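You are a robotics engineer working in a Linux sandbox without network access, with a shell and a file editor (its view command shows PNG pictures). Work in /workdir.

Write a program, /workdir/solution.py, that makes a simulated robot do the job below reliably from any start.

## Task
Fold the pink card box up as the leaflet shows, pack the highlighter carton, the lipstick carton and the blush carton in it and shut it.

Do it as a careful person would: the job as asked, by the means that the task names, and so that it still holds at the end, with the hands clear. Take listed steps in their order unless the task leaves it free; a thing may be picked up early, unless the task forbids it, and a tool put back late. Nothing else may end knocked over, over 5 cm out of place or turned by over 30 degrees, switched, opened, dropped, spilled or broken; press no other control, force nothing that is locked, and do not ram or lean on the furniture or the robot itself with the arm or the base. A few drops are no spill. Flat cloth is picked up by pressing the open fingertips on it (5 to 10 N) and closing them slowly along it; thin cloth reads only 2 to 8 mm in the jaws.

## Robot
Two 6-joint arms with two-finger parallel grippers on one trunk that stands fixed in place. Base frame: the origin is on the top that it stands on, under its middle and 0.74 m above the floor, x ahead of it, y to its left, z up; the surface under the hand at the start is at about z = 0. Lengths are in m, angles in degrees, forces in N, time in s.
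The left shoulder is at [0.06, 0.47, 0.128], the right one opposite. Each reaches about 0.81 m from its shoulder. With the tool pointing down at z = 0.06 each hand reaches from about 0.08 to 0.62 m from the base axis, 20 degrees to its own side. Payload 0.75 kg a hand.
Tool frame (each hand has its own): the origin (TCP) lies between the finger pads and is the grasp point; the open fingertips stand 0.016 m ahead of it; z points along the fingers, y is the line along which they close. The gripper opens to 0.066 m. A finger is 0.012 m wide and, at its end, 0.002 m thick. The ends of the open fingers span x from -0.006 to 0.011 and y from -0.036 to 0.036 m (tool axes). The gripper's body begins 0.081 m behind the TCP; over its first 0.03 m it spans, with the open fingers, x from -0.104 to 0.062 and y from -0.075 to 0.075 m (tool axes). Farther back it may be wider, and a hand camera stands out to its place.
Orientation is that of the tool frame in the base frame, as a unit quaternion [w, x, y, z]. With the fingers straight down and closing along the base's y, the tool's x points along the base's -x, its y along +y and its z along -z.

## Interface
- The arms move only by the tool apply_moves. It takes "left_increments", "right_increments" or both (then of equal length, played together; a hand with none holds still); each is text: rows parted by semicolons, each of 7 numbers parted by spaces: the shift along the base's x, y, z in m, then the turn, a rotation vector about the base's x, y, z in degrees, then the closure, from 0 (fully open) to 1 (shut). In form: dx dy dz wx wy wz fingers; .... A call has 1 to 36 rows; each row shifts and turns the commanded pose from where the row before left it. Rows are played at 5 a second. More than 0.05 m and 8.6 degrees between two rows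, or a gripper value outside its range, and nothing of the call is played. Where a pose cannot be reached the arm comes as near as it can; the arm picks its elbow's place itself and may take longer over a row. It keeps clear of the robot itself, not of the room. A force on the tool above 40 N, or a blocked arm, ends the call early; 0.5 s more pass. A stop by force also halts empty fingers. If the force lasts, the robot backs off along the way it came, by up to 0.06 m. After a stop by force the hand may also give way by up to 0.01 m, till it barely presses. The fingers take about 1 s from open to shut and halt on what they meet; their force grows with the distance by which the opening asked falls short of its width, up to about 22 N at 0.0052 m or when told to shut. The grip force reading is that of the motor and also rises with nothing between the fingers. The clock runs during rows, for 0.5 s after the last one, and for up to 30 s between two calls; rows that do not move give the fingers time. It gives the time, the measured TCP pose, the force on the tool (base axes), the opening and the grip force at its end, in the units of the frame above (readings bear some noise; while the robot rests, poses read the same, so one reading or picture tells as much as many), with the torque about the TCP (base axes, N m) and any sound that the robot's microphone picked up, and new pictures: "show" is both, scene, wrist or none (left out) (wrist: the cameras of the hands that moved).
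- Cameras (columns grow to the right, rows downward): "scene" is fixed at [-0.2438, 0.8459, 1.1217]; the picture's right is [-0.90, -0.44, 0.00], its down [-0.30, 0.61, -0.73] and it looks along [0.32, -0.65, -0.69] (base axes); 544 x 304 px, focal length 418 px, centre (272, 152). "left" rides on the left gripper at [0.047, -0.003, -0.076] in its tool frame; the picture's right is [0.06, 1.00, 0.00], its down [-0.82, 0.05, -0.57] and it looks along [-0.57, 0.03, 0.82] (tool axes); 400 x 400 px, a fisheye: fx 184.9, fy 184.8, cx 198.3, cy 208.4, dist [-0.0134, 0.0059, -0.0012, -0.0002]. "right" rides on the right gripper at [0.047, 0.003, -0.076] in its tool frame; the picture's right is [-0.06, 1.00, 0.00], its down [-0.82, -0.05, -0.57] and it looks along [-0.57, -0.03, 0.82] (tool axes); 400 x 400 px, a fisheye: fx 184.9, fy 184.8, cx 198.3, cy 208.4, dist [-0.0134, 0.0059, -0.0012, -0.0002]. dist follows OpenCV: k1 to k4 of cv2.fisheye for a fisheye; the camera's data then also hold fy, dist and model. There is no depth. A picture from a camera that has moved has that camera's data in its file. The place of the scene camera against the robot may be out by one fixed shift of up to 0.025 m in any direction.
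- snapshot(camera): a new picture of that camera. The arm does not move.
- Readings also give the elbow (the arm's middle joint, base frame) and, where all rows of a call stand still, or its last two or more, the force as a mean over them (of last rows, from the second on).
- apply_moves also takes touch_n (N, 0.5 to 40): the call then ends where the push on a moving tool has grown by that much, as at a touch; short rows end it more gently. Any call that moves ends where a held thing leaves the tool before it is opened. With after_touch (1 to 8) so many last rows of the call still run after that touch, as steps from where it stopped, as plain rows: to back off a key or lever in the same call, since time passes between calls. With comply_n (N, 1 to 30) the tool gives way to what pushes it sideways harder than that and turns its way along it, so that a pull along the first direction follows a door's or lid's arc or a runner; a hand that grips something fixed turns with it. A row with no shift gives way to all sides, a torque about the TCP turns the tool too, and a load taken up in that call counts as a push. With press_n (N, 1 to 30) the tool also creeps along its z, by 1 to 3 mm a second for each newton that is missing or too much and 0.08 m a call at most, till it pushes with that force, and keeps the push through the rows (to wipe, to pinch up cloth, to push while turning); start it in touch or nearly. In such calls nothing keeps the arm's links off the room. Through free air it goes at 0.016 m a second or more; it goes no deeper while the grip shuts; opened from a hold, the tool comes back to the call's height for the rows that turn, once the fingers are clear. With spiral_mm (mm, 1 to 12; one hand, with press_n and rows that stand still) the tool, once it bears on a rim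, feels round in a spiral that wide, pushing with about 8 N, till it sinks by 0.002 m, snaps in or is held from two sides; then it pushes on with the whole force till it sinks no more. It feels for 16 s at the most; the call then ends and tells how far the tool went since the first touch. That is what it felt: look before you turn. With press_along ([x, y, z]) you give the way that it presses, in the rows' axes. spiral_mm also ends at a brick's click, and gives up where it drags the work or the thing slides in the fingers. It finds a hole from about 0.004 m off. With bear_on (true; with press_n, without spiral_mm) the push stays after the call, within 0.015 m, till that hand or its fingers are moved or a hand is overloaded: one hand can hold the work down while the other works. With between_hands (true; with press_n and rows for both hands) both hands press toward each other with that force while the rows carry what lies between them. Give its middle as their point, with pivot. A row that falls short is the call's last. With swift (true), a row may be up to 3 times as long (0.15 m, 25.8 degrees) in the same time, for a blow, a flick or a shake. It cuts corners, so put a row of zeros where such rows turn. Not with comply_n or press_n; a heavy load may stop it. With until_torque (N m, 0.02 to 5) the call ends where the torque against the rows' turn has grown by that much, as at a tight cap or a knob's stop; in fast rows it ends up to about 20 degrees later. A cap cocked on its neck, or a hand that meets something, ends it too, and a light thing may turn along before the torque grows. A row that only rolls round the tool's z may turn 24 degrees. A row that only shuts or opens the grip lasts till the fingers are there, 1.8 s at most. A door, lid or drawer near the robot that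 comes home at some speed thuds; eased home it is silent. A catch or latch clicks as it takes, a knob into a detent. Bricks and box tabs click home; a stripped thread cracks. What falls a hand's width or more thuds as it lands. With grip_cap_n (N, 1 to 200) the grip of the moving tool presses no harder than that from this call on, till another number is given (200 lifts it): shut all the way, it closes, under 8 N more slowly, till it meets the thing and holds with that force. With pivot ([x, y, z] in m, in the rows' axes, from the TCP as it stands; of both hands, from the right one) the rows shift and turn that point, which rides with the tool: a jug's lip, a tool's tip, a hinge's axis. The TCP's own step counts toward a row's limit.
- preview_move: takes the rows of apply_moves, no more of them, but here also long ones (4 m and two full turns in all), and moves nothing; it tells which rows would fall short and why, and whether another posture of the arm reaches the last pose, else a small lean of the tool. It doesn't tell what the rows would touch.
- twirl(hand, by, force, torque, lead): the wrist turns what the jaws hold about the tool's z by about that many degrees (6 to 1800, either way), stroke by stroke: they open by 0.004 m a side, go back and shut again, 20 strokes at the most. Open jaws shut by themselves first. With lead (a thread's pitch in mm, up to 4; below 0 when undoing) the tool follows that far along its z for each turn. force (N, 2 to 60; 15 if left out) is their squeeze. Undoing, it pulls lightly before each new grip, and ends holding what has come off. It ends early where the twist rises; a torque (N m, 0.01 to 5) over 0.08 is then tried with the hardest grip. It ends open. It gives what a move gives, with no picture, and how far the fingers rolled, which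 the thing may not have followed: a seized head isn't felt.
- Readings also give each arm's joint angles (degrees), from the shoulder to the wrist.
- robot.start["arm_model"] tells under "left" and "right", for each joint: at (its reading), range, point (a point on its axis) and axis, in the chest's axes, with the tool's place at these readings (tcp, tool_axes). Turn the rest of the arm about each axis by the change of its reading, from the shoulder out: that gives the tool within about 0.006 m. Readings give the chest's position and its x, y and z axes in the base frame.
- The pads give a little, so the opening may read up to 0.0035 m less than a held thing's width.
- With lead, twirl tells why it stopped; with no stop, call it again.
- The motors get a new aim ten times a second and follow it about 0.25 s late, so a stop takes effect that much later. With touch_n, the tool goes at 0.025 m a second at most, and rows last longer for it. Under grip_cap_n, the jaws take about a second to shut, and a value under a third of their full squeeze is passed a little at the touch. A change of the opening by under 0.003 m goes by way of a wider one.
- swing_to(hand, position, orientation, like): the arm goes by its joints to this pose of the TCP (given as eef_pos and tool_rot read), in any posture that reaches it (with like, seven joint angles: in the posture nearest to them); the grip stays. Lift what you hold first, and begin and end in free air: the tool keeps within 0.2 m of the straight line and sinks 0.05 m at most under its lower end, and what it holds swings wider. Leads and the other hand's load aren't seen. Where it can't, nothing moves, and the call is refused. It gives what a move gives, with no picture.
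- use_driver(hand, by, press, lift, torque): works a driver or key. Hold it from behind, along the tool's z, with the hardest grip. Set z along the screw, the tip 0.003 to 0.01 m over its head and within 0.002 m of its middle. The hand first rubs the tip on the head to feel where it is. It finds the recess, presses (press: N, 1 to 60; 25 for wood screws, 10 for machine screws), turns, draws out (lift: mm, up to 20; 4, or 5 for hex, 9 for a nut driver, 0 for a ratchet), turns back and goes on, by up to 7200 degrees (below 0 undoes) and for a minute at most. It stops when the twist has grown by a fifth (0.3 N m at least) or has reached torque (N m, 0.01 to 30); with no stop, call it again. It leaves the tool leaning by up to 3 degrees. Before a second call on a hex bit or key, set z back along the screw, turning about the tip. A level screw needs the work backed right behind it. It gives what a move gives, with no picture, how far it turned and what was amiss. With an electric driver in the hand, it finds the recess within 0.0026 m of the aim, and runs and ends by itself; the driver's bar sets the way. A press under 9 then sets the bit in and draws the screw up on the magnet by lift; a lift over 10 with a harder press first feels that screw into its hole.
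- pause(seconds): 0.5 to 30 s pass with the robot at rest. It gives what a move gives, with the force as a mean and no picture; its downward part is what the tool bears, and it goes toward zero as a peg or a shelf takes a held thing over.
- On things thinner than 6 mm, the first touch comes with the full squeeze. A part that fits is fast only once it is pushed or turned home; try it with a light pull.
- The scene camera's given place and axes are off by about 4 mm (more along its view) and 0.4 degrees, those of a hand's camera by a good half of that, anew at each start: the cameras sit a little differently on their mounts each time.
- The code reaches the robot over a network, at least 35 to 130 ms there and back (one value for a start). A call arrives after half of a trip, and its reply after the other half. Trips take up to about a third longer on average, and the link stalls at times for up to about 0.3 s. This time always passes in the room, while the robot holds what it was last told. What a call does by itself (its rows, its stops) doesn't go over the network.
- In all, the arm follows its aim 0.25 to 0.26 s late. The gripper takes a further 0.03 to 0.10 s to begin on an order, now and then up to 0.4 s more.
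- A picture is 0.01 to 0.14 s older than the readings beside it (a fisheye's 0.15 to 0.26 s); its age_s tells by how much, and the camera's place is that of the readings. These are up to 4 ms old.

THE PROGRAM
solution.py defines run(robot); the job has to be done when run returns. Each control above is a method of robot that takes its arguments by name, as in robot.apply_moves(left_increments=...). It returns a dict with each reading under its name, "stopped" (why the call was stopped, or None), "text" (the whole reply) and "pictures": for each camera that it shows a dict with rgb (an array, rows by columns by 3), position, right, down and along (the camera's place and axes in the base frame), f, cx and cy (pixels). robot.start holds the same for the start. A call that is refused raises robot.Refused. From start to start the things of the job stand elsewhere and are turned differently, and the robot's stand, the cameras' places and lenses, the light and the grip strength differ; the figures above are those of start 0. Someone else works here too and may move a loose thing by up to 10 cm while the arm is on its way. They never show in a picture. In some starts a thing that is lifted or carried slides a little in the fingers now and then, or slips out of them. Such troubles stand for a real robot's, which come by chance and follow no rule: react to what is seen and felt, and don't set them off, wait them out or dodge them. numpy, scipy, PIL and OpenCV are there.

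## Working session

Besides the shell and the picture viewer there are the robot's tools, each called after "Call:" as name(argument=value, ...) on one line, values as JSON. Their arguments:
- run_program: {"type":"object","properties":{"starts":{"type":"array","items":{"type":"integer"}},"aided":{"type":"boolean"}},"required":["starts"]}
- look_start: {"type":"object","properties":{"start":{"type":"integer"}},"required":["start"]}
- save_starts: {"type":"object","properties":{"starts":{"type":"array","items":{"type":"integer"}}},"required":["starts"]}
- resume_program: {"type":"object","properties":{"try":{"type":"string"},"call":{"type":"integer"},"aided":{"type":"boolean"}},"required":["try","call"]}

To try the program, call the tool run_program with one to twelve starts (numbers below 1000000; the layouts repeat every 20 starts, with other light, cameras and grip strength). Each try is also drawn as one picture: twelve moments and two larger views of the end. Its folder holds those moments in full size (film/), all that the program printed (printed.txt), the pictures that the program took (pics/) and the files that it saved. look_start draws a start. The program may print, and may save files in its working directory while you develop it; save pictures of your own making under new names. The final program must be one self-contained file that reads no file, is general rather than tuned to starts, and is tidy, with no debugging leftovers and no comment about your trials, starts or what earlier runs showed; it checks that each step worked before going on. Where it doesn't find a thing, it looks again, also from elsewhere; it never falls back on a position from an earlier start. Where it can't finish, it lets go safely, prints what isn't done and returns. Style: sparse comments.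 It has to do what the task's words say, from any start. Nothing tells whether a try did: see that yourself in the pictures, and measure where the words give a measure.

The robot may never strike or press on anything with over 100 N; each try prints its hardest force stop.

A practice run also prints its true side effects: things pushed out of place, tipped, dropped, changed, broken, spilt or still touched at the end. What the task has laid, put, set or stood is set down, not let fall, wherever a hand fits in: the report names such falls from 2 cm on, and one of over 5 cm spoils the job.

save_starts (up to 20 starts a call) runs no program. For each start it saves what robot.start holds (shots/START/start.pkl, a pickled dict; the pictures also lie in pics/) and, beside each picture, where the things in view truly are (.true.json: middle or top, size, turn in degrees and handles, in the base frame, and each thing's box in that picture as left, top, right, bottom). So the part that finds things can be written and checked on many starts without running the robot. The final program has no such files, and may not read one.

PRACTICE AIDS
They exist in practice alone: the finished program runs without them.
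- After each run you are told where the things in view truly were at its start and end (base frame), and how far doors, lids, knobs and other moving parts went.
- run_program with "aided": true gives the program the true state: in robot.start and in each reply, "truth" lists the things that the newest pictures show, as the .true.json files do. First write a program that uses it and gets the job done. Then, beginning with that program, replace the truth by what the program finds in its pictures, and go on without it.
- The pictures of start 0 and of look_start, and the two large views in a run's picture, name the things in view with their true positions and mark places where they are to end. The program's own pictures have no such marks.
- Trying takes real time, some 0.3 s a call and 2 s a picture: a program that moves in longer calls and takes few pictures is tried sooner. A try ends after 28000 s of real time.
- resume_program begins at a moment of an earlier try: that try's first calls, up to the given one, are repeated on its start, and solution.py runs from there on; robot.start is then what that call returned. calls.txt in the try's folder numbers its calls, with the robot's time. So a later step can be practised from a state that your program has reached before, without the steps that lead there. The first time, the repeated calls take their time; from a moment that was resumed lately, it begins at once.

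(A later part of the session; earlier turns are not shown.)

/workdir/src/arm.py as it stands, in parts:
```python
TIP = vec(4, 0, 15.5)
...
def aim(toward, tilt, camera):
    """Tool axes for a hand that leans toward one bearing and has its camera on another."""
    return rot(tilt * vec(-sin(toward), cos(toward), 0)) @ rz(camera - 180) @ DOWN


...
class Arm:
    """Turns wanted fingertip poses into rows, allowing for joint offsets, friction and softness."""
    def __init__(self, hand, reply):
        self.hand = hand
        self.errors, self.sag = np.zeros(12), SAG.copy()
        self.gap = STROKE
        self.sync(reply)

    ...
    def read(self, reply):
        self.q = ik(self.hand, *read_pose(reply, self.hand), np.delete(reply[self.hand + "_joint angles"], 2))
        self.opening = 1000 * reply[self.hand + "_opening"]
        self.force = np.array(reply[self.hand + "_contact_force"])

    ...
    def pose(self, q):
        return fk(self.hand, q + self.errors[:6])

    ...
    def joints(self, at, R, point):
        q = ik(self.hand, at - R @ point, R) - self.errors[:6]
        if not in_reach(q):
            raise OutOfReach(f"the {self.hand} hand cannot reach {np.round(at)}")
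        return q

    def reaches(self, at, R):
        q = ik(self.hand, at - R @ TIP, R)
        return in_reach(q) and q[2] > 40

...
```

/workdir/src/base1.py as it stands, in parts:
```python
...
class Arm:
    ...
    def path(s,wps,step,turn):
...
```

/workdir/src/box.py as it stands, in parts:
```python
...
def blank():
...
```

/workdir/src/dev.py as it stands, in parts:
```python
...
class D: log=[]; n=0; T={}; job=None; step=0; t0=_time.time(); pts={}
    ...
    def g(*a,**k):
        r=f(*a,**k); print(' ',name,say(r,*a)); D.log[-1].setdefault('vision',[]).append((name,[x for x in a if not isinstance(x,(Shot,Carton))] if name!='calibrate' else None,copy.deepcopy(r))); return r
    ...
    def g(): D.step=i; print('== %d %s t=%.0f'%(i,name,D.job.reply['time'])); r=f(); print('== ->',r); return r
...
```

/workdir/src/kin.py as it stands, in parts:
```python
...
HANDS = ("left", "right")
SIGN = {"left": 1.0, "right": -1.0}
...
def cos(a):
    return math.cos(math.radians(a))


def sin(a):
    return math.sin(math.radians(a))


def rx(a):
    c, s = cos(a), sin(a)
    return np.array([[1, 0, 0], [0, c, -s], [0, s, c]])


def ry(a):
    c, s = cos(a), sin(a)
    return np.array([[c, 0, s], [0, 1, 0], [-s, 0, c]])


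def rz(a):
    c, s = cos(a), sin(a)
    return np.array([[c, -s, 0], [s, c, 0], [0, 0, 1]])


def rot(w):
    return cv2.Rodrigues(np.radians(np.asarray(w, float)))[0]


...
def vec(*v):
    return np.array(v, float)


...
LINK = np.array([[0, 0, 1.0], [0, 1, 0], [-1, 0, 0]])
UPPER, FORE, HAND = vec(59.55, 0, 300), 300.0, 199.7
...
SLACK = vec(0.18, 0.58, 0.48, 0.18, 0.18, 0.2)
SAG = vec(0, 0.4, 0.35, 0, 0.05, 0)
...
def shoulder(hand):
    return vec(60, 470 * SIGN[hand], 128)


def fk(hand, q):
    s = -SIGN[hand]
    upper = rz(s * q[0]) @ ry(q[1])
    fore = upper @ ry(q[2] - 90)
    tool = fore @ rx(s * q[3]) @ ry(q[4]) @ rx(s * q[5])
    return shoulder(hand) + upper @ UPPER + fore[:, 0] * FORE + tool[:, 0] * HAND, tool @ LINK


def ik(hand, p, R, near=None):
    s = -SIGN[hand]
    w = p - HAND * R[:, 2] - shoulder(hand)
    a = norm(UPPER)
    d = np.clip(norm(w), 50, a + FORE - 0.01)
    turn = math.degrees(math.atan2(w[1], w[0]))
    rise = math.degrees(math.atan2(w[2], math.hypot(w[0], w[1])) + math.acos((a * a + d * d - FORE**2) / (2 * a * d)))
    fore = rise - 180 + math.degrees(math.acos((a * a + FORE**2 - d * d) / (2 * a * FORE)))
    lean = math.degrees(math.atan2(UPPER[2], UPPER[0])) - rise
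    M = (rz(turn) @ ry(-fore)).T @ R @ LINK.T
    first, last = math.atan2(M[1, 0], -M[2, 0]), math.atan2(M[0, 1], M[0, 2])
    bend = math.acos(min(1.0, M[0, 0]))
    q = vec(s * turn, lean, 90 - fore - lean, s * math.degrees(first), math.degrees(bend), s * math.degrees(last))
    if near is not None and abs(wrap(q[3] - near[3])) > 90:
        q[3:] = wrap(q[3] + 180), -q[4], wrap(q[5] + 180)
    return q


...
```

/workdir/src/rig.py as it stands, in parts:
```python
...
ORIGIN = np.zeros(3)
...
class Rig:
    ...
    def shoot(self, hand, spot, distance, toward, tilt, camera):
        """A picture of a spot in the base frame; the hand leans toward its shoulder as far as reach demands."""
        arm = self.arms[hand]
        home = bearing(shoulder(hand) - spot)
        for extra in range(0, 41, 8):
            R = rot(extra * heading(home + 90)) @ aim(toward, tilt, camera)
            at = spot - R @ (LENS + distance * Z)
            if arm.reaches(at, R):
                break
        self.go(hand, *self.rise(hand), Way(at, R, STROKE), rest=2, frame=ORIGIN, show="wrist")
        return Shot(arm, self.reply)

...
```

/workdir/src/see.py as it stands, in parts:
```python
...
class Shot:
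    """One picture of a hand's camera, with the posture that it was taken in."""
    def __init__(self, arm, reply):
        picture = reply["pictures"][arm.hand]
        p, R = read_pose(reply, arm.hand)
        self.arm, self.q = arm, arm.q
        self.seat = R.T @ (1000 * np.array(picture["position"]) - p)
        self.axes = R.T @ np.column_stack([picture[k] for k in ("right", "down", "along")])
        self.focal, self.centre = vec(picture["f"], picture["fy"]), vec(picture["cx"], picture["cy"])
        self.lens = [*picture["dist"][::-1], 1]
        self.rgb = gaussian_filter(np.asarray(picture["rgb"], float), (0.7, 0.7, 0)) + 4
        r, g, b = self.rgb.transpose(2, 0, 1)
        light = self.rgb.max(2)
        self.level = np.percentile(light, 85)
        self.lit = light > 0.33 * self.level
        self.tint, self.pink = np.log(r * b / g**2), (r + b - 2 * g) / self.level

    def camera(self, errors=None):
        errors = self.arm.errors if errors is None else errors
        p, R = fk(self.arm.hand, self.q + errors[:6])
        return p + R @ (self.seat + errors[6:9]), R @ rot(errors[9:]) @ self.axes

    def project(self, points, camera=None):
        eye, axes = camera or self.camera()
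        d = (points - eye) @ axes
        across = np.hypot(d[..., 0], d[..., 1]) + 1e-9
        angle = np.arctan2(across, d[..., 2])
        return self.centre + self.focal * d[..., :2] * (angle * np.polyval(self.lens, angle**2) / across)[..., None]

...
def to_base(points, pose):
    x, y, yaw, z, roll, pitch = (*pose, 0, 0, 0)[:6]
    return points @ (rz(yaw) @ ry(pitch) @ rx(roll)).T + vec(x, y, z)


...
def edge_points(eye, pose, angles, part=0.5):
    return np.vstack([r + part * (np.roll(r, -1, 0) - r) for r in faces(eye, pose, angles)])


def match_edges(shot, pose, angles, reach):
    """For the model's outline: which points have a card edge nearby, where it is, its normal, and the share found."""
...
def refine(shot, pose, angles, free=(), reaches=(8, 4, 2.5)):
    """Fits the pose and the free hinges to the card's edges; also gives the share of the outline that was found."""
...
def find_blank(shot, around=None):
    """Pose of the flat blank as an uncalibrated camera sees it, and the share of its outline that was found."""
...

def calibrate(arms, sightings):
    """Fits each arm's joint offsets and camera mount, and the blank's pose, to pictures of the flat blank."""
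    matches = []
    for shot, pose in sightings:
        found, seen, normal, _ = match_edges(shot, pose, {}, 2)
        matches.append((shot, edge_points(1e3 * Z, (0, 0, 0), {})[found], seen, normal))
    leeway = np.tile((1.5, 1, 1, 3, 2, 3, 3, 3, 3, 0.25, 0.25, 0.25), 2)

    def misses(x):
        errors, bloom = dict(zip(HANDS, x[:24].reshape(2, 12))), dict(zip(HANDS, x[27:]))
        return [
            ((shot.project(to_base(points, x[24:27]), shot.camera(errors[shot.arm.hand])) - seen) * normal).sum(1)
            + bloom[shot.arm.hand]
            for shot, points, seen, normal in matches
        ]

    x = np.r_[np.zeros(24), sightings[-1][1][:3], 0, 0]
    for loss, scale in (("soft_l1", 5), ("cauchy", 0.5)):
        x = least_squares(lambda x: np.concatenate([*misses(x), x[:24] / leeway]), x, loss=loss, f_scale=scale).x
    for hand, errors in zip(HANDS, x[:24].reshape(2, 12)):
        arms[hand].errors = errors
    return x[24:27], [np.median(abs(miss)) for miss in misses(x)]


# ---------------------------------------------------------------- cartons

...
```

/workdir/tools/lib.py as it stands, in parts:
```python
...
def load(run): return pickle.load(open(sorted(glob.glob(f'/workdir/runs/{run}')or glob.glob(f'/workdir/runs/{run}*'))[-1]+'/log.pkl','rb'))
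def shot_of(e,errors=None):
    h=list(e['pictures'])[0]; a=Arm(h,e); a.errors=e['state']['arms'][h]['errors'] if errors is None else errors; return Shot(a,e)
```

```bash
cd /workdir/tools && cat cal2.py cal3.py; cat > cal5.py <<'E'
from lib import *
out={}
for st in (0,10,18):
    L=load(f'034_start{st}'); box=[e for e in L if e['n']==30][0]['state']['box']; errs={h:L[-1]['state']['arms'][h]['errors'] for h in HANDS}
    S=[]
    for e in L:
        if not e.get('pictures'): continue
        h=list(e['pictures'])[0]; sh=shot_of(e,errs[h])
        pose,_,share=refine(sh,(*box,0,0,0),{},reaches=(6,4,2.5,2))
        p3=refine(sh,box,{},reaches=(6,4,2.5,2))[0]
        found,seen,normal,_=match_edges(sh,pose,{},2)
        S.append(dict(h=h,n=e['n'],q=sh.q,seat=sh.seat,axes=sh.axes,focal=sh.focal,centre=sh.centre,lens=sh.lens,pts=edge_points(1e3*Z,(0,0,0),{})[found],seen=seen,normal=normal,tag=e['tag'],pose=pose,lean=e['state']['arms'][h]['lean'],truth=e.get('truth')))
        print(st,e['n'],h[0],e['tag'],sh.q.round(2),pose-(*box,0,0,0),p3-box,'%.2f'%share)
    out[st]=(S,box,errs)
pickle.dump(out,open('../v/cal5.pkl','wb'))
E
python3 cal5.py | head -70
```

```text
from lib import *
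Q=np.load('../v/truepose.npy')
def data(run):
    M=[]
    for e in load(run):
        v=[x for x in e.get('vision',[]) if x[0]=='find_blank']
        if v and v[-1][2][1]>.8:
            s=shot_of(e,np.zeros(12)); pose=refine(s,v[-1][2][0],{},reaches=(3,2.5))[0]; f,seen,n,_=match_edges(s,pose,{},2)
            M.append((s,pose,f,seen,n,e))
    return M
if __name__=='__main__':
    R=[];ims=[]
    for st in (0,3,8,10,17,18):
        M=data(f'032_start{st}'); o=[]
        for s,pose,f,seen,n,e in M:
            r=np.full(len(f),np.nan); P=edge_points(s.camera()[0],pose,{})[f]; r[f]=((seen-s.project(P))*n).sum(1); R.append(r); o.append(np.nanmedian(abs(r)))
        print(st,np.array(o))
        if st in(0,10): ims+=[draw(M[i][0],M[i][1],{})[:480] for i in (3,8)]
    sheet(ims,'a')
    R=np.array(R); P=edge_points(1e3*Z,(0,0,0),{}); ok=np.isfinite(R).sum(0)>15; i=0
    for name,r in RIMS.items():
        j=np.arange(i,i+len(r)); i+=len(r); j=j[ok[j]]; print(name,' '.join('%d'%round(10*v) for v in np.nanmedian(R[:,j],0)))
from cal2 import *
import os
def grav(h,q):
    s=-SIGN[h]; U=ry(q[1]); F=U@ry(q[2]-90); W=F@rx(s*q[3]); T=W@ry(q[4])@rx(s*q[5]); e=U@UPPER; w=e+F[:,0]*300; c=w+T@vec(100,0,15)
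    tq=lambda ax,o,ms:sum(m*np.cross(p-o,-Z)@ax for m,p in ms)/100
    return vec(0,tq(Y,0*e,[(.8,e*.7),(.75,(e+w)/2),(.8,c)]),tq(Y,e,[(.75,(e+w)/2),(.8,c)]),tq(s*F[:,0],w,[(.8,c)]),tq(W[:,1],w,[(.8,c)]),tq(s*T[:,0],w,[(.8,c)]))
G=dict(base=3,tilt=2,link=4,scale=6,sag=6,back=6,sin=6,cos=6,sin2=6,cos2=6,lens=3,gsign=6,twist=8,side=3,k=1)
SIG=dict(base=2,tilt=.3,link=1.5,scale=1,sag=.3,back=.2,sin=.4,cos=.4,sin2=.3,cos2=.3,lens=1,gsign=.2,twist=.3,side=1,k=.003)
IDX={};n=13
for k,v in G.items(): IDX[k]=np.arange(n,n+v); n+=v
N=n
def cam(s,e,x):
    h=s.arm.hand; g=lambda k:x[IDX[k]]; r=np.radians(s.q)
    if 'g' not in e: e['g']=grav(h,s.q)
    q=s.q+x[:6]+g('scale')*(s.q-vec(60,15,85,0,70,0))/100+g('sag')*e['g']+g('gsign')*np.tanh(e['g']*10)+g('back')*e['state']['arms'][h]['lean']/SLACK+g('sin')*np.sin(r)+g('cos')*np.cos(r)+g('sin2')*np.sin(2*r)+g('cos2')*np.cos(2*r)
    sg=-SIGN[h]; l=g('link'); t=g('twist'); d=g('side'); U=rot((*g('tilt'),0))@rz(sg*q[0])@rx(t[0])@ry(q[1]); F=U@rx(t[1])@rz(t[2])@ry(q[2]-90)@rz(t[3]); T=F@rx(sg*q[3])@rz(t[4])@ry(q[4])@rz(t[5])@rx(sg*q[5])
    p=shoulder(h)+g('base')+U@(UPPER+vec(l[0],d[0],l[1]))+F@vec(FORE+l[2],0,d[1])+T[:,0]*(HAND+l[3])+F@rx(sg*q[3])@Y*d[2]; R=T@LINK
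    return p+R@(s.seat+x[6:9]),R@rot(x[9:12])@s.axes
def lin(st,run):
    M=data(run); L=load(run); st0=[e for e in L if 'after' in e and norm(e['after']['arms']['left']['errors'])][0]['after']; x0=np.zeros(2*N+3); x0[-3:]=st0['box']
    for i,h in enumerate(HANDS): x0[i*N:i*N+12]=st0['arms'][h]['errors']
    A=[];b=[]
    for s,pose,f,seen,n,e in M:
        P=edge_points(1e3*Z,(0,0,0),{})[f]; own=((s.project(to_base(P,pose))-seen)*n).sum(1); w=1/np.sqrt(1+(own/.3)**2)/.35; i=HANDS.index(s.arm.hand); f0,c0,l0=s.focal.copy(),s.centre.copy(),list(s.lens)
        def r(x):
            y=x[i*N:i*N+N]; le=y[IDX['lens']]; s.focal,s.centre=f0+le[0],c0+le[1:]; s.lens[-2]=l0[-2]+y[IDX['k']][0]
            return (((s.project(to_base(P,x[-3:]),cam(s,e,y))-seen)*n).sum(1)+y[12])*w
        r0=r(x0); J=np.zeros((len(r0),2*N+3))
        for j in [*range(i*N,i*N+N),-3,-2,-1]: x=x0.copy(); x[j]+=1e-4; J[:,j]=(r(x)-r0)*1e4
        A.append(J); b.append(J@x0-r0)
    return A,b
S0=vec(1.5,1,1,3,2,3,3,3,3,.25,.25,.25,.5)
def solve(Ab,sig,true=None):
    A,b=np.vstack(Ab[0]),np.concatenate(Ab[1]); s=np.full(N,1e-6); s[:13]=S0
    for k,v in sig.items(): s[IDX[k]]=v
    s=np.r_[s,s,1e4,1e4,1e4]; B=A*s; H=B.T@B+np.eye(len(s)); y=np.linalg.solve(H,B.T@b)
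    return y*s,((B@y-b)**2).sum()+y@y+np.linalg.slogdet(H)[1]
ST=(0,3,8,10,17,18)
if not os.path.exists('../v/lin.pkl'): pickle.dump({st:lin(st,f'032_start{st}') for st in ST},open('../v/lin.pkl','wb'))
D=pickle.load(open('../v/lin.pkl','rb'))
def show(sig):
    R=[solve(D[st],sig) for st in ST]; return sum(r[1] for r in R),np.array([r[0][-3:]-Q[st] for r,st in zip(R,ST)]),R
if __name__=='__main__':
    sig={}
    for it in range(5):
        c={k:show({**sig,k:SIG[k]}) for k in G if k not in sig}; print(round(show(sig)[0]),{k:(round(v[0]),round(float(np.sqrt((v[1][:,:2]**2).sum(1).mean())),1)) for k,v in c.items()})
        k=min(c,key=lambda k:c[k][0]); sig[k]=SIG[k]; print(k,c[k][1].round(1).tolist())
        if it<3: print(np.array([np.r_[r[0][IDX[k]],r[0][N+IDX[k]]] for r in c[k][2]]))
0 5 l shoot [ 68.85  22.57  61.82   5.58  81.46 -21.38] [-0.3  -0.16  0.06 -0.84  0.21 -0.2 ] [ 0.04  0.06 -0.  ] 0.95
0 6 l shoot [  71.44    2.37  109.08   -1.03   44.48 -138.22] [-0.27  0.06  0.01 -0.56  0.01 -0.06] [-0.25  0.16  0.01] 0.96
0 7 l shoot [  61.14   -0.56  115.95   27.34   36.75 -137.14] [-0.04  0.21  0.   -0.12  0.12 -0.14] [ 0.21  0.14 -0.07] 0.93
0 8 l shoot [ 82.35  28.95  63.95 -17.38  77.68 -34.49] [-0.32 -0.2   0.07 -1.15  0.19 -0.32] [ 0.19 -0.43  0.1 ] 0.97
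0 9 l shoot [ 45.42  40.92  49.93  34.64  88.74 -14.92] [ 0.19  0.12  0.01  0.37  0.12 -0.09] [ 0.3  -0.16 -0.02] 0.96
0 10 l shoot [ 74.14   3.25 107.52 -25.15  40.99  88.77] [ 0.47  0.21 -0.11 -1.6  -0.18 -0.4 ] [ 0.12  0.17 -0.02] 1.00
0 11 l shoot [ 80.82  37.75  47.64 -24.45  90.01 109.96] [ 0.25  0.76 -0.22 -2.18 -0.16 -0.53] [-0.38 -0.91  0.18] 1.00
0 12 l shoot [ 49.8    1.43 119.39  37.16  37.55 109.34] [-0.44  0.29  0.05  0.55  0.12 -0.03] [-0.3  -0.06  0.01] 0.93
0 13 l shoot [ 47.88  45.62  47.71  35.01  85.19 105.49] [-0.43  0.02 -0.03  0.22  0.38 -0.04] [-0.26  0.24 -0.02] 0.91
0 15 r shoot [  57.39  -24.83  135.79    7.31   45.26 -156.67] [ 0.47  0.46 -0.09 -0.04 -0.29 -0.14] [ 0.58  0.19 -0.05] 0.94
0 16 r shoot [  39.53  -23.61  138.8    36.58   47.62 -161.65] [ 0.62 -0.05 -0.22  0.24 -0.01  0.01] [ 0.57  0.02 -0.22] 0.94
0 17 r shoot [ 77.29   8.06  95.04 -15.09  74.03 -39.16] [-0.13 -0.    0.11 -0.47 -0.04 -0.05] [-0.18 -0.05  0.12] 0.99
0 18 r shoot [ 31.24  19.56  86.22  33.99  84.5  -35.1 ] [-0.17  0.23 -0.02 -0.01 -0.01  0.09] [-0.18  0.22 -0.02] 0.92
0 19 r shoot [ 62.46 -24.17 134.86 -16.26  36.93  72.67] [ 0.12  0.28 -0.17  0.21 -0.33 -0.19] [ 0.51 -0.17 -0.04] 0.99
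0 20 r shoot [ 77.13   5.48  98.07 -25.5   72.3  114.14] [ 0.08  0.9  -0.1  -0.48 -0.39 -0.13] [-0.19  0.11  0.04] 1.00
0 21 r shoot [ 24.03 -15.77 137.73  41.73  51.16  84.  ] [-0.07 -0.   -0.11  0.01 -0.15 -0.1 ] [ 0.01 -0.02 -0.1 ] 1.00
0 22 r shoot [34.79 22.87 87.73 34.88 78.74 84.75] [-0.29 -0.13  0.07 -0.08  0.04  0.04] [-0.32 -0.06  0.06] 0.91
0 24 l shoot [ 48.12  47.11  45.18  33.66  86.39 110.3 ] [-1.59 -1.04  0.01  0.92  0.15  0.2 ] [-1.75 -1.06  0.05] 0.92
0 25 l main [ 48.11  47.06  45.32  33.79  86.23 110.21] [-0.26 -0.16  0.01  0.07  0.42 -0.05] [-0.09  0.12  0.  ] 0.91
0 26 l shoot [ 50.11   2.33 118.47  35.58  37.81 113.83] [ 0.12  0.09  0.06  0.17  0.12 -0.  ] [ 0.14 -0.03  0.05] 0.94
0 27 l shoot [ 80.67  39.83  44.14 -25.8   91.8  112.88] [ 0.15  0.91 -0.23 -2.3  -0.21 -0.55] [-0.5  -0.99  0.22] 1.00
0 28 l main [ 80.67  39.86  44.08 -25.8   91.83 112.87] [ 0.02  0.58 -0.17 -2.03 -0.09 -0.51] [-0.42 -0.97  0.2 ] 1.00
0 29 l shoot [ 74.01   4.53 105.99 -26.54  42.22  93.36] [ 0.49  0.22 -0.17 -1.88 -0.24 -0.47] [ 0.12  0.07 -0.07] 1.00
0 30 l shoot [ 45.38  42.16  48.12  33.54  89.47 -10.68] [ 0.1   0.2  -0.01  0.28  0.19 -0.12] [ 0.26 -0.04 -0.07] 0.98
0 31 l main [ 45.38  42.18  48.08  33.54  89.48 -10.66] [ 0.14  0.24 -0.02  0.24  0.16 -0.12] [ 0.29  0.01 -0.07] 0.98
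0 32 l shoot [ 82.12  30.3   61.92 -18.46  78.73 -30.93] [ 1.34  0.47  0.07 -1.11  0.41 -0.48] [2.27 0.18 0.12] 0.97
0 33 l shoot [  61.11    0.44  115.13   25.9    36.98 -132.47] [-0.07  0.06  0.04  0.14  0.15 -0.13] [ 0.2  -0.17 -0.03] 0.92
0 34 l main [  61.18    0.36  115.21   25.68   36.85 -132.16] [ 0.05  0.26 -0.01 -0.13  0.17 -0.15] [ 0.38  0.16 -0.09] 0.93
0 35 l shoot [  71.45    3.09  107.92   -2.79   44.66 -133.49] [-0.    0.04 -0.02 -0.62  0.05 -0.1 ] [ 0.11  0.11 -0.03] 0.96
0 36 l shoot [  75.87   22.53   73.28   -6.42   72.65 -119.16] [-0.48 -0.45  0.   -0.88  0.12 -0.2 ] [-0.11 -0.43 -0.01] 0.96
0 37 l main [  75.87   22.58   73.19   -6.42   72.69 -119.17] [-0.46 -0.52  0.01 -0.87  0.12 -0.23] [-0.07 -0.53 -0.01] 0.96
0 38 l shoot [ 62.64  16.14  84.87  12.77  67.31 -98.59] [ 0.03 -0.21  0.07 -0.08  0.39 -0.23] [ 0.5  -0.42 -0.  ] 0.93
0 39 l shoot [ 63.44  20.85  78.71  12.29  64.4  -59.33] [-0.21 -0.1   0.1  -0.4   0.22 -0.19] [ 0.14 -0.17  0.07] 0.94
0 40 l main [ 63.45  20.81  78.76  12.29  64.28 -59.33] [-0.14 -0.15  0.1  -0.4   0.25 -0.18] [ 0.19 -0.23  0.07] 0.94
0 41 l shoot [72.14 33.94 62.31 -1.89 55.38 -8.06] [-0.16  0.06 -0.05  0.2   0.07 -0.11] [ 0.46 -0.21 -0.14] 1.00
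0 42 l shoot [67.88 43.32 43.39 -1.4  77.57 26.36] [-0.3   0.44 -0.07 -0.95 -0.09 -0.29] [-0.16  0.46 -0.11] 0.97
0 43 l main [67.87 43.36 43.28 -1.39 77.63 26.36] [-0.36  0.29 -0.05 -0.84  0.02 -0.27] [-0.11  0.49 -0.12] 0.99
0 44 l shoot [53.41 31.94 62.1  18.62 73.73 46.34] [-0.67  0.06  0.06 -0.54  0.21 -0.31] [-0.37  0.04  0.02] 0.99
0 45 l shoot [54.32 35.   63.92 21.29 69.51 84.14] [-0.53  0.21  0.02 -1.28  0.22 -0.24] [-0.58  0.14  0.1 ] 0.99
0 46 l main [54.31 34.96 64.14 21.32 69.35 84.07] [-0.34  0.4  -0.06 -1.3   0.11 -0.36] [-0.3   0.18  0.02] 1.00
0 47 l shoot [ 57.68  22.09  94.4   24.25  42.65 116.04] [-0.61  0.25  0.06 -0.6   0.26 -0.21] [-0.38  0.25  0.07] 0.96
0 49 r shoot [33.6  22.14 87.93 38.37 76.33 83.57] [-0.36 -0.46  0.05  0.07  0.05  0.02] [-0.36 -0.39  0.05] 0.91
0 50 r main [33.59 22.2  87.83 38.37 76.41 83.49] [-0.34 -0.45  0.05  0.06  0.12  0.01] [-0.31 -0.28  0.05] 0.91
0 51 r shoot [ 22.26 -16.51 137.78  45.33  49.37  81.97] [ 0.11 -0.3  -0.09  0.13 -0.23 -0.12] [ 0.2  -0.34 -0.09] 0.95
0 52 r shoot [ 76.12   4.32  98.94 -21.72  69.45 112.63] [-0.12  0.31 -0.02 -0.59 -0.25 -0.16] [-0.34 -0.16  0.07] 1.00
0 53 r main [ 76.18   4.27  99.   -21.86  69.34 112.64] [-0.2   0.4  -0.02 -0.41 -0.27 -0.12] [-0.39 -0.11  0.07] 1.00
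0 54 r shoot [ 61.39 -25.01 135.07 -12.46  34.86  71.31] [ 0.37  0.31 -0.18 -0.06 -0.23 -0.18] [ 0.61 -0.07 -0.07] 0.99
0 55 r shoot [ 30.11  18.79  86.66  37.63  82.17 -36.59] [-0.06  0.01 -0.03 -0.26 -0.04  0.07] [-0.08 -0.07 -0.02] 0.93
0 56 r main [ 30.11  18.96  86.38  37.6   82.42 -36.63] [-0.11 -0.16 -0.07 -0.31 -0.06  0.09] [-0.14 -0.26 -0.05] 0.93
0 57 r shoot [ 76.51   6.97  95.7  -11.38  71.47 -40.32] [-0.13  0.19  0.07 -0.36 -0.08 -0.07] [-0.11  0.05  0.09] 0.97
0 58 r shoot [  38.    -24.88  138.61   40.18   46.13 -163.04] [ 0.91  0.03 -0.24 -0.03  0.02 -0.01] [ 0.92  0.02 -0.24] 0.91
0 59 r main [  38.01  -24.94  138.69   40.19   46.1  -163.06] [ 0.97  0.1  -0.25  0.01 -0.    0.02] [ 0.97  0.1  -0.25] 0.90
0 60 r shoot [  55.93  -25.4   135.61   11.76   43.21 -159.06] [ 0.86  0.33 -0.15  0.33 -0.3  -0.13] [ 1.02  0.1  -0.11] 0.96
0 61 r shoot [  61.76  -18.68  128.89    6.77   45.05 -140.38] [ 0.71  0.44 -0.12 -0.02 -0.15 -0.15] [ 0.81  0.23 -0.1 ] 1.00
0 62 r main [  61.69  -18.54  128.85    6.94   45.02 -140.54] [ 0.72  0.32 -0.12 -0.03 -0.15 -0.16] [ 0.83  0.12 -0.1 ] 1.00
0 63 r shoot [  42.82   -1.75  105.48   24.97   73.52 -124.25] [-0.01  0.18 -0.1  -0.48  0.24  0.08] [ 0.33  0.22 -0.1 ] 0.91
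0 64 r shoot [ 47.57  10.73  89.34  26.68  74.66 -80.64] [ 0.04  0.21 -0.02 -0.37  0.01 -0.03] [ 0.17  0.12 -0.03] 1.00
0 65 r main [ 47.58  10.76  89.25  26.68  74.7  -80.61] [ 0.01  0.28 -0.01 -0.49 -0.04 -0.05] [ 0.14  0.1  -0.04] 1.00
0 66 r shoot [ 53.95   0.08 106.23  12.16  58.28 -34.41] [ 0.33  0.23 -0.03 -0.33 -0.11 -0.19] [ 0.5   0.09 -0.03] 0.91
0 67 r shoot [ 44.83   0.91 109.81  21.08  53.64  -9.11] [-0.19 -0.04 -0.02 -0.41 -0.23 -0.01] [-0.53 -0.64  0.1 ] 0.99
0 68 r main [ 44.83   0.9  109.91  21.09  53.54  -9.04] [-0.25 -0.   -0.03 -0.32 -0.26 -0.02] [-0.54 -0.66  0.09] 0.99
0 69 r shoot [ 34.48  13.79 101.8   32.53  63.24  14.37] [-0.42 -0.14 -0.02 -0.33  0.15 -0.03] [-0.37 -0.12  0.02] 1.00
0 70 r shoot [ 48.66  -3.72 111.26   8.44  56.83  77.55] [-0.06  0.04 -0.02 -0.57 -0.04 -0.19] [ 0.04 -0.04 -0.03] 0.99
0 71 r main [ 48.66  -3.75 111.28   8.44  56.85  77.56] [-0.08  0.07 -0.02 -0.54 -0.04 -0.19] [ 0.04  0.01 -0.03] 1.00
0 72 r shoot [ 40.79  -0.93 107.73  15.91  68.07 106.75] [-0.51  0.12  0.    0.28 -0.08  0.01] [-0.57 -0.05  0.03] 0.99
10 5 l shoot [ 69.09  23.02  61.08   5.25  81.99 -21.17] [-0.67 -0.36 -0.02 -0.95  0.29 -0.21] [-0.61  0.36 -0.06] 0.89
10 6 l shoot [  68.38   -5.98  118.77    0.91   42.67 -141.94] [ 0.01 -0.03  0.01 -0.14 -0.07  0.02] [-0.04 -0.07  0.02] 1.00
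10 7 l shoot [  56.49   -7.91  124.2    30.77   37.82 -143.99] [ 0.12 -0.06 -0.02 -0.35 -0.14  0.03] [0.15 0.01 0.  ] 0.87
10 8 l shoot [ 80.35  29.24  62.82 -14.8   85.52 -39.05] [-0.06  0.48 -0.2  -1.32 -0.31 -0.18] [ 0.14  0.14 -0.11] 0.98
10 9 l shoot [ 41.59  32.66  64.59  34.71  85.76 -21.68] [-0.01 -0.01 -0.02  0.31  0.09  0.03] [-0.15  0.02 -0.02] 0.88
```

```bash
cd /workdir/tools && cat > cal6.py <<'E'
from lib import *
import os
Q=np.load('../v/truepose.npy'); RAW=pickle.load(open('../v/cal5.pkl','rb'))
def grav(h,q):
    s=-SIGN[h]; U=ry(q[1]); F=U@ry(q[2]-90); W=F@rx(s*q[3]); T=W@ry(q[4])@rx(s*q[5]); e=U@UPPER; w=e+F[:,0]*300; c=w+T@vec(100,0,15)
    tq=lambda ax,o,ms:sum(m*np.cross(p-o,-Z)@ax for m,p in ms)/100
    return vec(0,tq(Y,0*e,[(.8,e*.7),(.75,(e+w)/2),(.8,c)]),tq(Y,e,[(.75,(e+w)/2),(.8,c)]),tq(s*F[:,0],w,[(.8,c)]),tq(W[:,1],w,[(.8,c)]),tq(s*T[:,0],w,[(.8,c)]))
G=dict(base=3,tilt=2,link=4,scale=6,sag=6,back=6,sin=6,cos=6,sin2=6,cos2=6,lens=3,gsign=6,twist=8,side=3,k=1,mrot=3)
SIG=dict(base=3,tilt=.3,link=1.5,scale=1,sag=.3,back=.2,sin=.4,cos=.4,sin2=.3,cos2=.3,lens=1,gsign=.2,twist=.3,side=1,k=.003,mrot=1)
IDX={};n=13
for k,v in G.items(): IDX[k]=np.arange(n,n+v); n+=v
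N=n
def proj(s,x,P):
    h=s['h']; g=lambda k:x[IDX[k]]; r=np.radians(s['q'])
    if 'g' not in s: s['g']=grav(h,s['q'])
    q=s['q']+x[:6]+g('scale')*(s['q']-vec(60,15,85,0,70,0))/100+g('sag')*s['g']+g('gsign')*np.tanh(s['g']*10)+g('back')*s['lean']/SLACK+g('sin')*np.sin(r)+g('cos')*np.cos(r)+g('sin2')*np.sin(2*r)+g('cos2')*np.cos(2*r)
    sg=-SIGN[h]; l=g('link'); t=g('twist'); d=g('side'); U=rot((*g('tilt'),0))@rz(sg*q[0])@rx(t[0])@ry(q[1]); F=U@rx(t[1])@rz(t[2])@ry(q[2]-90)@rz(t[3]); T=F@rx(sg*q[3])@rz(t[4])@ry(q[4])@rz(t[5])@rx(sg*q[5])
    p=shoulder(h)+g('base')+U@(UPPER+vec(l[0],d[0],l[1]))+F@vec(FORE+l[2],0,d[1])+T[:,0]*(HAND+l[3])+F@rx(sg*q[3])@Y*d[2]; R=T@LINK
    eye,axes=p+R@(s['seat']+x[6:9]),R@rot(x[9:12]+g('mrot'))@s['axes']; le=g('lens'); lens=list(s['lens']); lens[-2]+=g('k')[0]
    d=(P-eye)@axes; ac=np.hypot(d[:,0],d[:,1]); an=np.arctan2(ac,d[:,2])
    return s['centre']+le[1:]+(s['focal']+le[0])*d[:,:2]*(an*np.polyval(lens,an**2)/ac)[:,None]
def lin(st):
    S,box,errs=RAW[st]; x0=np.zeros(2*N+3); x0[-3:]=box
    for i,h in enumerate(HANDS): x0[i*N:i*N+12]=errs[h]
    out=[]
    for s in S:
        i=HANDS.index(s['h']); own=((proj(s,x0[i*N:i*N+N],to_base(s['pts'],s['pose']))-s['seen'])*s['normal']).sum(1); w=1/np.sqrt(1+(own/.3)**2)/.35
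        def r(x): y=x[i*N:i*N+N]; return (((proj(s,y,to_base(s['pts'],x[-3:]))-s['seen'])*s['normal']).sum(1)+y[12])*w
        r0=r(x0); J=np.zeros((len(r0),2*N+3))
        for j in [*range(i*N,i*N+N),-3,-2,-1]: x=x0.copy(); x[j]+=1e-4; J[:,j]=(r(x)-r0)*1e4
        out.append((J,J@x0-r0,s['tag'],s['h'],s['n'],((own*w)**2).sum()))
    return out
ST=(0,10,18)
if not os.path.exists('../v/lin6.pkl'): pickle.dump({st:lin(st) for st in ST},open('../v/lin6.pkl','wb'))
D=pickle.load(open('../v/lin6.pkl','rb'))
S0=vec(1.5,1,1,3,2,3,3,3,3,.25,.25,.25,.5)
def solve(st,sig,true=False,keep=lambda d:True,W=None):
    s=np.full(N,1e-6); s[:13]=S0
    for k,v in sig.items(): s[IDX[k]]=v
    s=np.r_[s,s,(.4,.4,.15) if true else (1e3,)*3]; m=np.r_[np.zeros(2*N),Q[st]]; E=[d for d in D[st] if keep(d)]
    B=np.vstack([d[0] for d in E]); b=np.concatenate([d[1] for d in E])-B@m; B=B*s; H=B.T@B+np.eye(len(s)); y=np.linalg.solve(H,B.T@b); x=y*s+m
    return x,((B@y-b)**2).sum()+y@y+np.linalg.slogdet(H)[1]-sum(d[5] for d in E),{d[4]:round(((d[0]@x-d[1])**2).sum()-d[5]) for d in E}
if __name__=='__main__':
    for st in ST:
        x,c,per=solve(st,SIG,True); print(st,round(c),per)
    for st in ST:
        bad={n for n,v in solve(st,SIG,True)[2].items() if v>25}; D[st]=[d for d in D[st] if d[4] not in bad]
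    for true in (True,False):
        sig={}
        for it in range(4):
            c={k:[solve(st,{**sig,k:SIG[k]},true) for st in ST] for k in G if k not in sig}; print([round(solve(st,sig,true)[1]) for st in ST],{k:[round(r[1]) for r in v] for k,v in c.items()})
            k=min(c,key=lambda k:sum(r[1] for r in c[k])); sig[k]=SIG[k]; print(k,[(r[0][-3:]-Q[st]).round(1).tolist() for r,st in zip(c[k],ST)])
            print(np.array([np.r_[r[0][IDX[k]],r[0][N+IDX[k]]] for r in c[k]]))
E
python3 cal6.py
```

```text
0 2716 {5: 6, 6: 17, 7: 2, 8: 197, 9: 15, 10: 6, 11: 3, 12: 14, 13: 105, 15: 30, 16: 21, 17: 7, 18: 1, 19: 3, 20: 17, 21: 6, 22: 12, 24: 517, 25: 157, 26: 17, 27: 2, 28: 0, 29: 15, 30: 4, 31: 3, 32: 318, 33: 18, 34: 6, 35: 15, 36: 4, 37: 6, 38: 23, 39: 3, 40: 3, 41: 12, 42: 4, 43: 2, 44: 25, 45: 18, 46: 12, 47: 2, 49: 14, 50: 8, 51: 5, 52: 4, 53: 1, 54: 0, 55: -4, 56: 12, 57: 6, 58: 5, 59: 5, 60: 7, 61: 2, 62: 2, 63: 19, 64: 4, 65: 6, 66: 6, 67: 1, 68: 4, 69: 8, 70: 3, 71: 3, 72: 18}
10 2604 {5: 8, 6: 2, 7: 5, 8: -3, 9: 1, 10: 7, 11: 51, 12: 4, 13: 6, 15: 30, 16: 203, 17: 3, 18: 43, 19: 14, 20: 36, 21: 62, 22: 26, 24: 8, 25: 10, 26: 6, 27: 17, 28: 15, 29: 8, 30: -1, 31: -5, 32: 2, 33: 8, 34: 7, 35: 0, 36: 9, 37: 11, 38: 31, 39: -1, 40: 3, 41: 5, 42: 9, 43: 7, 44: 16, 45: 4, 46: 4, 47: 4, 49: 4, 50: 5, 51: 50, 52: 12, 53: 20, 54: 25, 55: 8, 56: 16, 57: 9, 58: 63, 59: 23, 60: 75, 61: 235, 62: 19, 63: 14, 64: 9, 65: 19, 66: 6, 67: 11, 68: 13, 69: 13, 70: 297, 71: 89, 72: 6}
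18 2099 {5: 2, 6: 10, 7: 297, 8: 47, 9: 29, 10: 10, 11: -10, 12: 5, 13: 53, 15: 3, 16: 20, 17: 2, 18: 0, 19: 1, 20: 4, 21: 14, 22: 5, 24: 9, 25: 1, 26: 8, 27: 1, 28: -7, 29: 26, 30: 8, 31: 6, 32: 2, 33: 55, 34: 71, 35: 5, 36: 12, 37: 7, 38: 14, 39: 13, 40: 12, 41: 0, 42: 5, 43: 6, 44: 14, 45: 3, 46: 5, 47: 36, 49: 8, 50: 5, 51: 9, 52: 4, 53: -1, 54: 0, 55: 7, 56: 11, 57: 6, 58: 213, 59: 80, 60: 13, 61: -1, 62: -2, 63: 2, 64: 3, 65: 5, 66: 7, 67: -5, 68: -1, 69: 9, 70: 1, 71: 2, 72: 6}
[3931, 4569, 3815] {'base': [3279, 2903, 3536], 'tilt': [3174, 3887, 1182], 'link': [3719, 3003, 3690], 'scale': [3178, 2956, 3270], 'sag': [3270, 3166, 3723], 'back': [3615, 3340, 3486], 'sin': [3244, 2989, 3542], 'cos': [3128, 2905, 3497], 'sin2': [3132, 2966, 3552], 'cos2': [3143, 3393, 3405], 'lens': [3756, 4406, 3323], 'gsign': [3449, 3952, 3820], 'twist': [2882, 3586, 3224], 'side': [3194, 4021, 2578], 'k': [3908, 4560, 3804], 'mrot': [3929, 4576, 3822]}
tilt [[-5.8, -2.7, -0.5], [0.3, 2.8, 0.3], [0.6, -2.0, -0.3]]
[[ 0.16  0.43 -0.14  0.09]
 [ 0.19  0.3   0.15  0.18]
 [-0.    0.3   0.07 -0.59]]
[3174, 3887, 1182] {'base': [2403, 1525, 1156], 'link': [2874, 2101, 1136], 'scale': [2585, 2087, 1171], 'sag': [2545, 2357, 1125], 'back': [2988, 2750, 1183], 'sin': [2665, 2146, 1140], 'cos': [2609, 2261, 1112], 'sin2': [2543, 2248, 1126], 'cos2': [2641, 2554, 1135], 'lens': [3006, 3648, 1092], 'gsign': [2766, 3433, 1197], 'twist': [2015, 2726, 1142], 'side': [2284, 2830, 1136], 'k': [3178, 3843, 1137], 'mrot': [3173, 3895, 1193]}
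base [[-0.2, -0.1, -0.1], [0.1, 0.0, 0.1], [0.0, -0.1, -0.1]]
[[ 0.8   1.02  1.48  8.33  2.43 -1.66]
 [-0.45 -4.49 -0.15 -5.31  1.77 -0.51]
 [-2.28  1.46  0.62  0.99  1.59 -0.04]]
[2403, 1525, 1156] {'link': [2340, 1403, 1131], 'scale': [2225, 1345, 1155], 'sag': [2220, 1412, 1105], 'back': [2329, 1439, 1148], 'sin': [2234, 1388, 1130], 'cos': [2195, 1275, 1101], 'sin2': [2205, 1375, 1115], 'cos2': [2224, 1306, 1127], 'lens': [2328, 1428, 1046], 'gsign': [2207, 1448, 1159], 'twist': [1610, 1372, 1127], 'side': [2010, 1424, 1109], 'k': [2402, 1506, 1110], 'mrot': [2404, 1530, 1167]}
twist [[-0.2, -0.1, -0.2], [0.1, 0.0, 0.1], [0.0, -0.1, -0.1]]
[[ 0.09 -0.06 -0.01  0.13 -0.09  0.05  0.    0.   -0.04  0.12 -0.14 -0.06 -0.03  0.16  0.    0.  ]
 [-0.05 -0.05  0.11  0.14 -0.   -0.05  0.    0.    0.03  0.04 -0.01  0.03 -0.06  0.07  0.    0.  ]
 [-0.01 -0.02  0.19 -0.04  0.12 -0.05  0.    0.   -0.01  0.02 -0.01  0.03 -0.07  0.04  0.    0.  ]]
[1610, 1372, 1127] {'link': [1575, 1287, 1135], 'scale': [1575, 1256, 1170], 'sag': [1598, 1258, 1097], 'back': [1576, 1314, 1137], 'sin': [1595, 1229, 1149], 'cos': [1584, 1200, 1111], 'sin2': [1574, 1242, 1144], 'cos2': [1608, 1191, 1132], 'lens': [1522, 1275, 1028], 'gsign': [1612, 1302, 1151], 'side': [1564, 1357, 1073], 'k': [1592, 1338, 1089], 'mrot': [1614, 1379, 1138]}
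lens [[-0.2, -0.0, -0.2], [0.1, 0.0, 0.1], [0.0, -0.1, -0.1]]
[[0.26 0.77 0.57 0.25 0.38 0.6 ]
 [0.1  0.62 0.55 0.12 0.43 0.8 ]
 [0.48 0.54 0.88 0.28 0.36 0.49]]
[3704, 4574, 3815] {'base': [3310, 2941, 3574], 'tilt': [2944, 3882, 1201], 'link': [3548, 3002, 3644], 'scale': [2946, 2937, 3283], 'sag': [3026, 3147, 3731], 'back': [3372, 3337, 3479], 'sin': [2979, 2979, 3555], 'cos': [2915, 2889, 3490], 'sin2': [2919, 2966, 3565], 'cos2': [2923, 3400, 3409], 'lens': [3520, 4413, 3329], 'gsign': [3199, 3960, 3820], 'twist': [2632, 3596, 3228], 'side': [2948, 4025, 2592], 'k': [3681, 4564, 3804], 'mrot': [3701, 4581, 3822]}
tilt [[-6.0, -2.7, -0.5], [0.4, 2.8, 0.3], [0.6, -2.0, -0.3]]
[[ 0.18  0.43 -0.17  0.1 ]
 [ 0.2   0.3   0.16  0.17]
 [-0.01  0.3   0.07 -0.58]]
[2944, 3882, 1201] {'base': [2435, 1562, 1195], 'link': [2738, 2055, 1166], 'scale': [2416, 2020, 1198], 'sag': [2359, 2317, 1160], 'back': [2774, 2738, 1203], 'sin': [2468, 2086, 1163], 'cos': [2432, 2221, 1139], 'sin2': [2378, 2223, 1156], 'cos2': [2457, 2531, 1160], 'lens': [2776, 3646, 1111], 'gsign': [2527, 3437, 1216], 'twist': [1767, 2725, 1163], 'side': [2054, 2825, 1153], 'k': [2949, 3837, 1156], 'mrot': [2943, 3890, 1212]}
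base [[-5.2, -2.5, -0.6], [3.2, 2.0, 0.4], [0.8, -2.1, -0.3]]
[[ 0.07 -0.7   1.48 -0.07  0.7  -1.66]
 [ 0.14 -3.13 -0.15 -0.14  3.13 -0.5 ]
 [ 0.19 -0.06  0.62 -0.19  0.06 -0.04]]
[2435, 1562, 1195] {'link': [2370, 1441, 1171], 'scale': [2256, 1382, 1194], 'sag': [2251, 1449, 1145], 'back': [2360, 1476, 1187], 'sin': [2263, 1425, 1169], 'cos': [2225, 1311, 1140], 'sin2': [2236, 1412, 1155], 'cos2': [2254, 1343, 1166], 'lens': [2359, 1465, 1085], 'gsign': [2237, 1485, 1198], 'twist': [1638, 1410, 1167], 'side': [2040, 1461, 1148], 'k': [2433, 1543, 1149], 'mrot': [2436, 1567, 1206]}
twist [[-6.1, -2.3, -0.7], [2.9, 2.1, 0.4], [0.3, -2.0, -0.2]]
[[ 0.09 -0.06 -0.01  0.13 -0.09  0.05  0.    0.   -0.04  0.12 -0.14 -0.06 -0.03  0.16  0.    0.  ]
 [-0.05 -0.05  0.11  0.14 -0.   -0.05  0.    0.    0.03  0.04 -0.01  0.03 -0.06  0.07  0.    0.  ]
 [-0.01 -0.02  0.19 -0.04  0.12 -0.05  0.    0.   -0.01  0.02 -0.01  0.03 -0.07  0.04  0.    0.  ]]
[1638, 1410, 1167] {'link': [1603, 1326, 1174], 'scale': [1605, 1294, 1209], 'sag': [1627, 1295, 1136], 'back': [1604, 1352, 1176], 'sin': [1625, 1267, 1188], 'cos': [1613, 1237, 1151], 'sin2': [1603, 1279, 1184], 'cos2': [1637, 1228, 1171], 'lens': [1550, 1313, 1067], 'gsign': [1640, 1340, 1190], 'side': [1592, 1394, 1113], 'k': [1620, 1376, 1128], 'mrot': [1643, 1417, 1178]}
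lens [[-6.2, -2.3, -0.7], [2.9, 2.0, 0.4], [0.3, -2.1, -0.3]]
[[0.26 0.77 0.57 0.25 0.38 0.6 ]
 [0.1  0.62 0.55 0.12 0.43 0.8 ]
 [0.48 0.54 0.88 0.28 0.36 0.49]]
```

```bash
cd /workdir
python3 - <<'E'
s=open('src/kin.py').read()
s=s.replace('''def ik(hand''','''def true_pose(hand, q, errors):
    """The tool's pose, given the joints' offsets and the shift and tilt of the arm's mount."""
    p, R = fk(hand, q + errors[:6])
    tilt = rot((*errors[9:11], 0))
    return shoulder(hand) + errors[6:9] + tilt @ (p - shoulder(hand)), tilt @ R


def ik(hand''')
open('src/kin.py','w').write(s)
s=open('src/arm.py').read()
s=s.replace("np.zeros(12), SAG","np.zeros(17), SAG").replace("return fk(self.hand, q + self.errors[:6])","return true_pose(self.hand, q, self.errors)")
s=s.replace("""        q = ik(self.hand, at - R @ point, R) - self.errors[:6]
""","""        root, level = shoulder(self.hand), rot((*self.errors[9:11], 0)).T
        q = ik(self.hand, root + level @ (at - R @ point - root - self.errors[6:9]), level @ R) - self.errors[:6]
""")
open('src/arm.py','w').write(s)
s=open('src/see.py').read()
s=s.replace("""vec(picture["cx"], picture["cy"])""","""vec(picture["cx"], picture["cy"]) + 0.5""")
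s=s.replace("""        p, R = fk(self.arm.hand, self.q + errors[:6])
        return p + R @ (self.seat + errors[6:9]), R @ rot(errors[9:]) @ self.axes""","""        p, R = true_pose(self.arm.hand, self.q, errors)
        return p + R @ (self.seat + errors[11:14]), R @ rot(errors[14:]) @ self.axes""")
a=s.index("def calibrate"); b=s.index("# ---------------------------------------------------------------- cartons")
s=s[:a]+'''def calibrate(arms, sightings):
    """Fits each arm's joint offsets, mount and camera seat, and the blank's pose, to pictures of the flat blank."""
    matches = []
    for shot, pose in sightings:
        found, seen, normal, _ = match_edges(shot, pose, {}, 2)
        matches.append((shot, edge_points(1e3 * Z, (0, 0, 0), {})[found], seen, normal))
    leeway = 3 * np.tile((1, 0.5, 0.5, 3, 2, 3, 3, 3, 1.5, 0.4, 0.4, 3, 3, 3, 0.25, 0.25, 0.25), 2)

    def misses(x):
        errors, bloom = dict(zip(HANDS, x[5:].reshape(2, -1))), dict(zip(HANDS, x[3:5]))
        return [
            ((shot.project(to_base(points, x[:3]), shot.camera(errors[shot.arm.hand])) - seen) * normal).sum(1)
            + bloom[shot.arm.hand]
            for shot, points, seen, normal in matches
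        ]

    x = np.r_[sightings[-1][1][:3], 0, 0, 0 * leeway]
    for loss, scale in (("soft_l1", 5), ("cauchy", 0.5)):
        x = least_squares(lambda x: np.concatenate([*misses(x), x[5:] / leeway]), x, loss=loss, f_scale=scale).x
    for hand, errors in zip(HANDS, x[5:].reshape(2, -1)):
        arms[hand].errors = errors
    return x[:3], [np.median(abs(miss)) for miss in misses(x)]


'''+s[b:]
open('src/see.py','w').write(s)
s=open('src/rig.py').read()
s=s.replace("rest=2, frame=ORIGIN, show","rest=5, frame=ORIGIN, show")
open('src/rig.py','w').write(s)
E
cd tools; cat > cal7.py <<'E'
from lib import *
Q=np.load('../v/truepose.npy'); RAW=pickle.load(open('../v/cal5.pkl','rb'))
BAD={0:(24,32),10:(61,70),18:(7,58)}
for st in (0,10,18):
    L={e['n']:e for e in load(f'034_start{st}')}; S,box,errs=RAW[st]; arms={h:Arm(h,L[5]) for h in HANDS}; sight=[]
    for s in S:
        a=arms[s['h']]; a.read(L[s['n']]); sh=Shot(a,L[s['n']]); sight.append((s['n'],sh,find_blank(sh,box)[0]))
    def fit(keep):
        for a in arms.values(): a.errors=np.zeros(17)
        t=time.time(); b,m=calibrate(arms,[(sh,p) for n,sh,p in sight if keep(n)]); print(st,b-Q[st],np.array(m).max(),np.median(m),'%.1fs'%(time.time()-t)); return b,{h:a.errors.copy() for h,a in arms.items()}
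    b0,e0=fit(lambda n:n not in BAD[st]); print(e0['left'],e0['right'],sep='\n')
    for keep in (lambda n:5<n<23,lambda n:5<n<23 and n not in BAD[st],lambda n:(23<n<36 or 48<n<61) and n not in BAD[st]):
        b1,e1=fit(keep)
        for h in HANDS:
            o=[]
            for at,cam in (((160,150),180),((160,-150),180),((360,140),180),((360,-130),180),((250,-120),160),((230,230),185),((250,0),90),((250,0),0)):
                at=vec(*at,0); q=arms[h].joints(at,aim(0,0,cam),TIP) if arms[h].reaches(at,aim(0,0,cam)) else None
                if q is None: continue
                d=[rz(-b[2])@((lambda p,R:p+R@TIP)(*true_pose(h,q,e[h]))-vec(*b[:2],0)) for b,e in((b0,e0),(b1,e1))]; o.append(d[1]-d[0])
            print('   ',h,np.mean(o,0),np.abs(o).max(0))
E
python3 cal7.py
```

```text
0 [-5.31 -2.57 -0.6 ] 0.4409209390431261 0.146668555607423 5.5s
[ 0.25 -0.78  0.17  1.15 -0.28 -4.05  0.12 -0.62  1.55  0.31  0.54  1.57  0.42 -2.41 -0.52 -0.54  0.04]
[ 0.52 -0.1   0.16 -3.67  2.63  1.04 -0.12  0.62 -1.49 -0.13  0.11  4.57  0.35 -3.76  0.34 -0.2   0.08]
0 [-5.09 -2.62 -0.58] 0.22003031984349727 0.1327648352956114 1.7s
    left [-0.1   0.13  0.32] [0.14 0.18 0.33]
    right [ 0.05 -0.02  0.14] [0.11 0.16 0.19]
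0 [-5.09 -2.62 -0.58] 0.22003031984349727 0.1327648352956114 1.2s
    left [-0.1   0.13  0.32] [0.14 0.18 0.33]
    right [ 0.05 -0.02  0.14] [0.11 0.16 0.19]
0 [-4.9  -2.8  -0.57] 0.24104101127057354 0.1298661346537353 1.9s
    left [-0.12 -0.04 -0.04] [0.16 0.07 0.1 ]
    right [-0.02  0.23 -0.16] [0.2  0.35 0.18]
10 [3.47 1.93 0.39] 4.284150200470383 0.13527630014618353 6.1s
[ 0.61 -0.65  0.27 -3.86 -0.06 -1.56  0.11 -3.35 -0.14  0.34  0.49 -1.87  0.04  1.64 -0.32 -0.28  0.02]
[ 1.14  0.01 -0.71 -2.64 -1.59  0.46 -0.11  3.36 -0.11 -0.19  0.55 -2.54  2.11  0.77 -0.33 -0.48  0.07]
10 [4.37 2.17 0.47] 0.36740877412923845 0.12614504765422144 1.2s
    left [-0.05 -0.06  0.33] [0.13 0.12 0.42]
    right [-0.3   0.04  0.49] [0.53 0.49 0.62]
10 [4.37 2.17 0.47] 0.36740877412923845 0.12614504765422144 1.2s
    left [-0.05 -0.06  0.33] [0.13 0.12 0.42]
    right [-0.3   0.04  0.49] [0.53 0.49 0.62]
10 [3.5  2.04 0.39] 0.47822986750426144 0.1362429092309975 1.9s
    left [-0.06  0.06  0.21] [0.09 0.12 0.28]
    right [ 0.01  0.04 -0.17] [0.04 0.06 0.21]
18 [ 0.55 -2.17 -0.3 ] 0.40097643276152795 0.12575056922950642 5.3s
[-0.27 -0.37  0.01  1.83 -0.9  -1.13  0.37 -0.14  0.65  0.06  0.32 -0.46  1.26 -3.21 -0.02 -0.2   0.02]
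[ 0.43  0.83 -0.17 -2.6   0.8   1.84 -0.37  0.14  0.19  0.01 -0.55 -4.68  1.15  4.37 -0.18  0.04  0.02]
18 [ 0.44 -2.08 -0.31] 0.38385183829852443 0.12108385734246269 1.5s
    left [-0.27  0.17  0.67] [0.34 0.3  0.93]
    right [ 0.02 -0.06  0.19] [0.07 0.1  0.21]
18 [ 0.3  -2.11 -0.3 ] 0.14746930358816718 0.11887186980838559 1.1s
    left [-0.14  0.08  0.61] [0.22 0.21 0.82]
    right [ 0.02 -0.06  0.19] [0.07 0.1  0.21]
18 [ 0.86 -2.29 -0.32] 0.17476599135458387 0.12501112954119936 1.9s
    left [-0.11 -0.06 -0.09] [0.18 0.14 0.11]
    right [-0.05  0.05 -0.08] [0.09 0.07 0.1 ]
```

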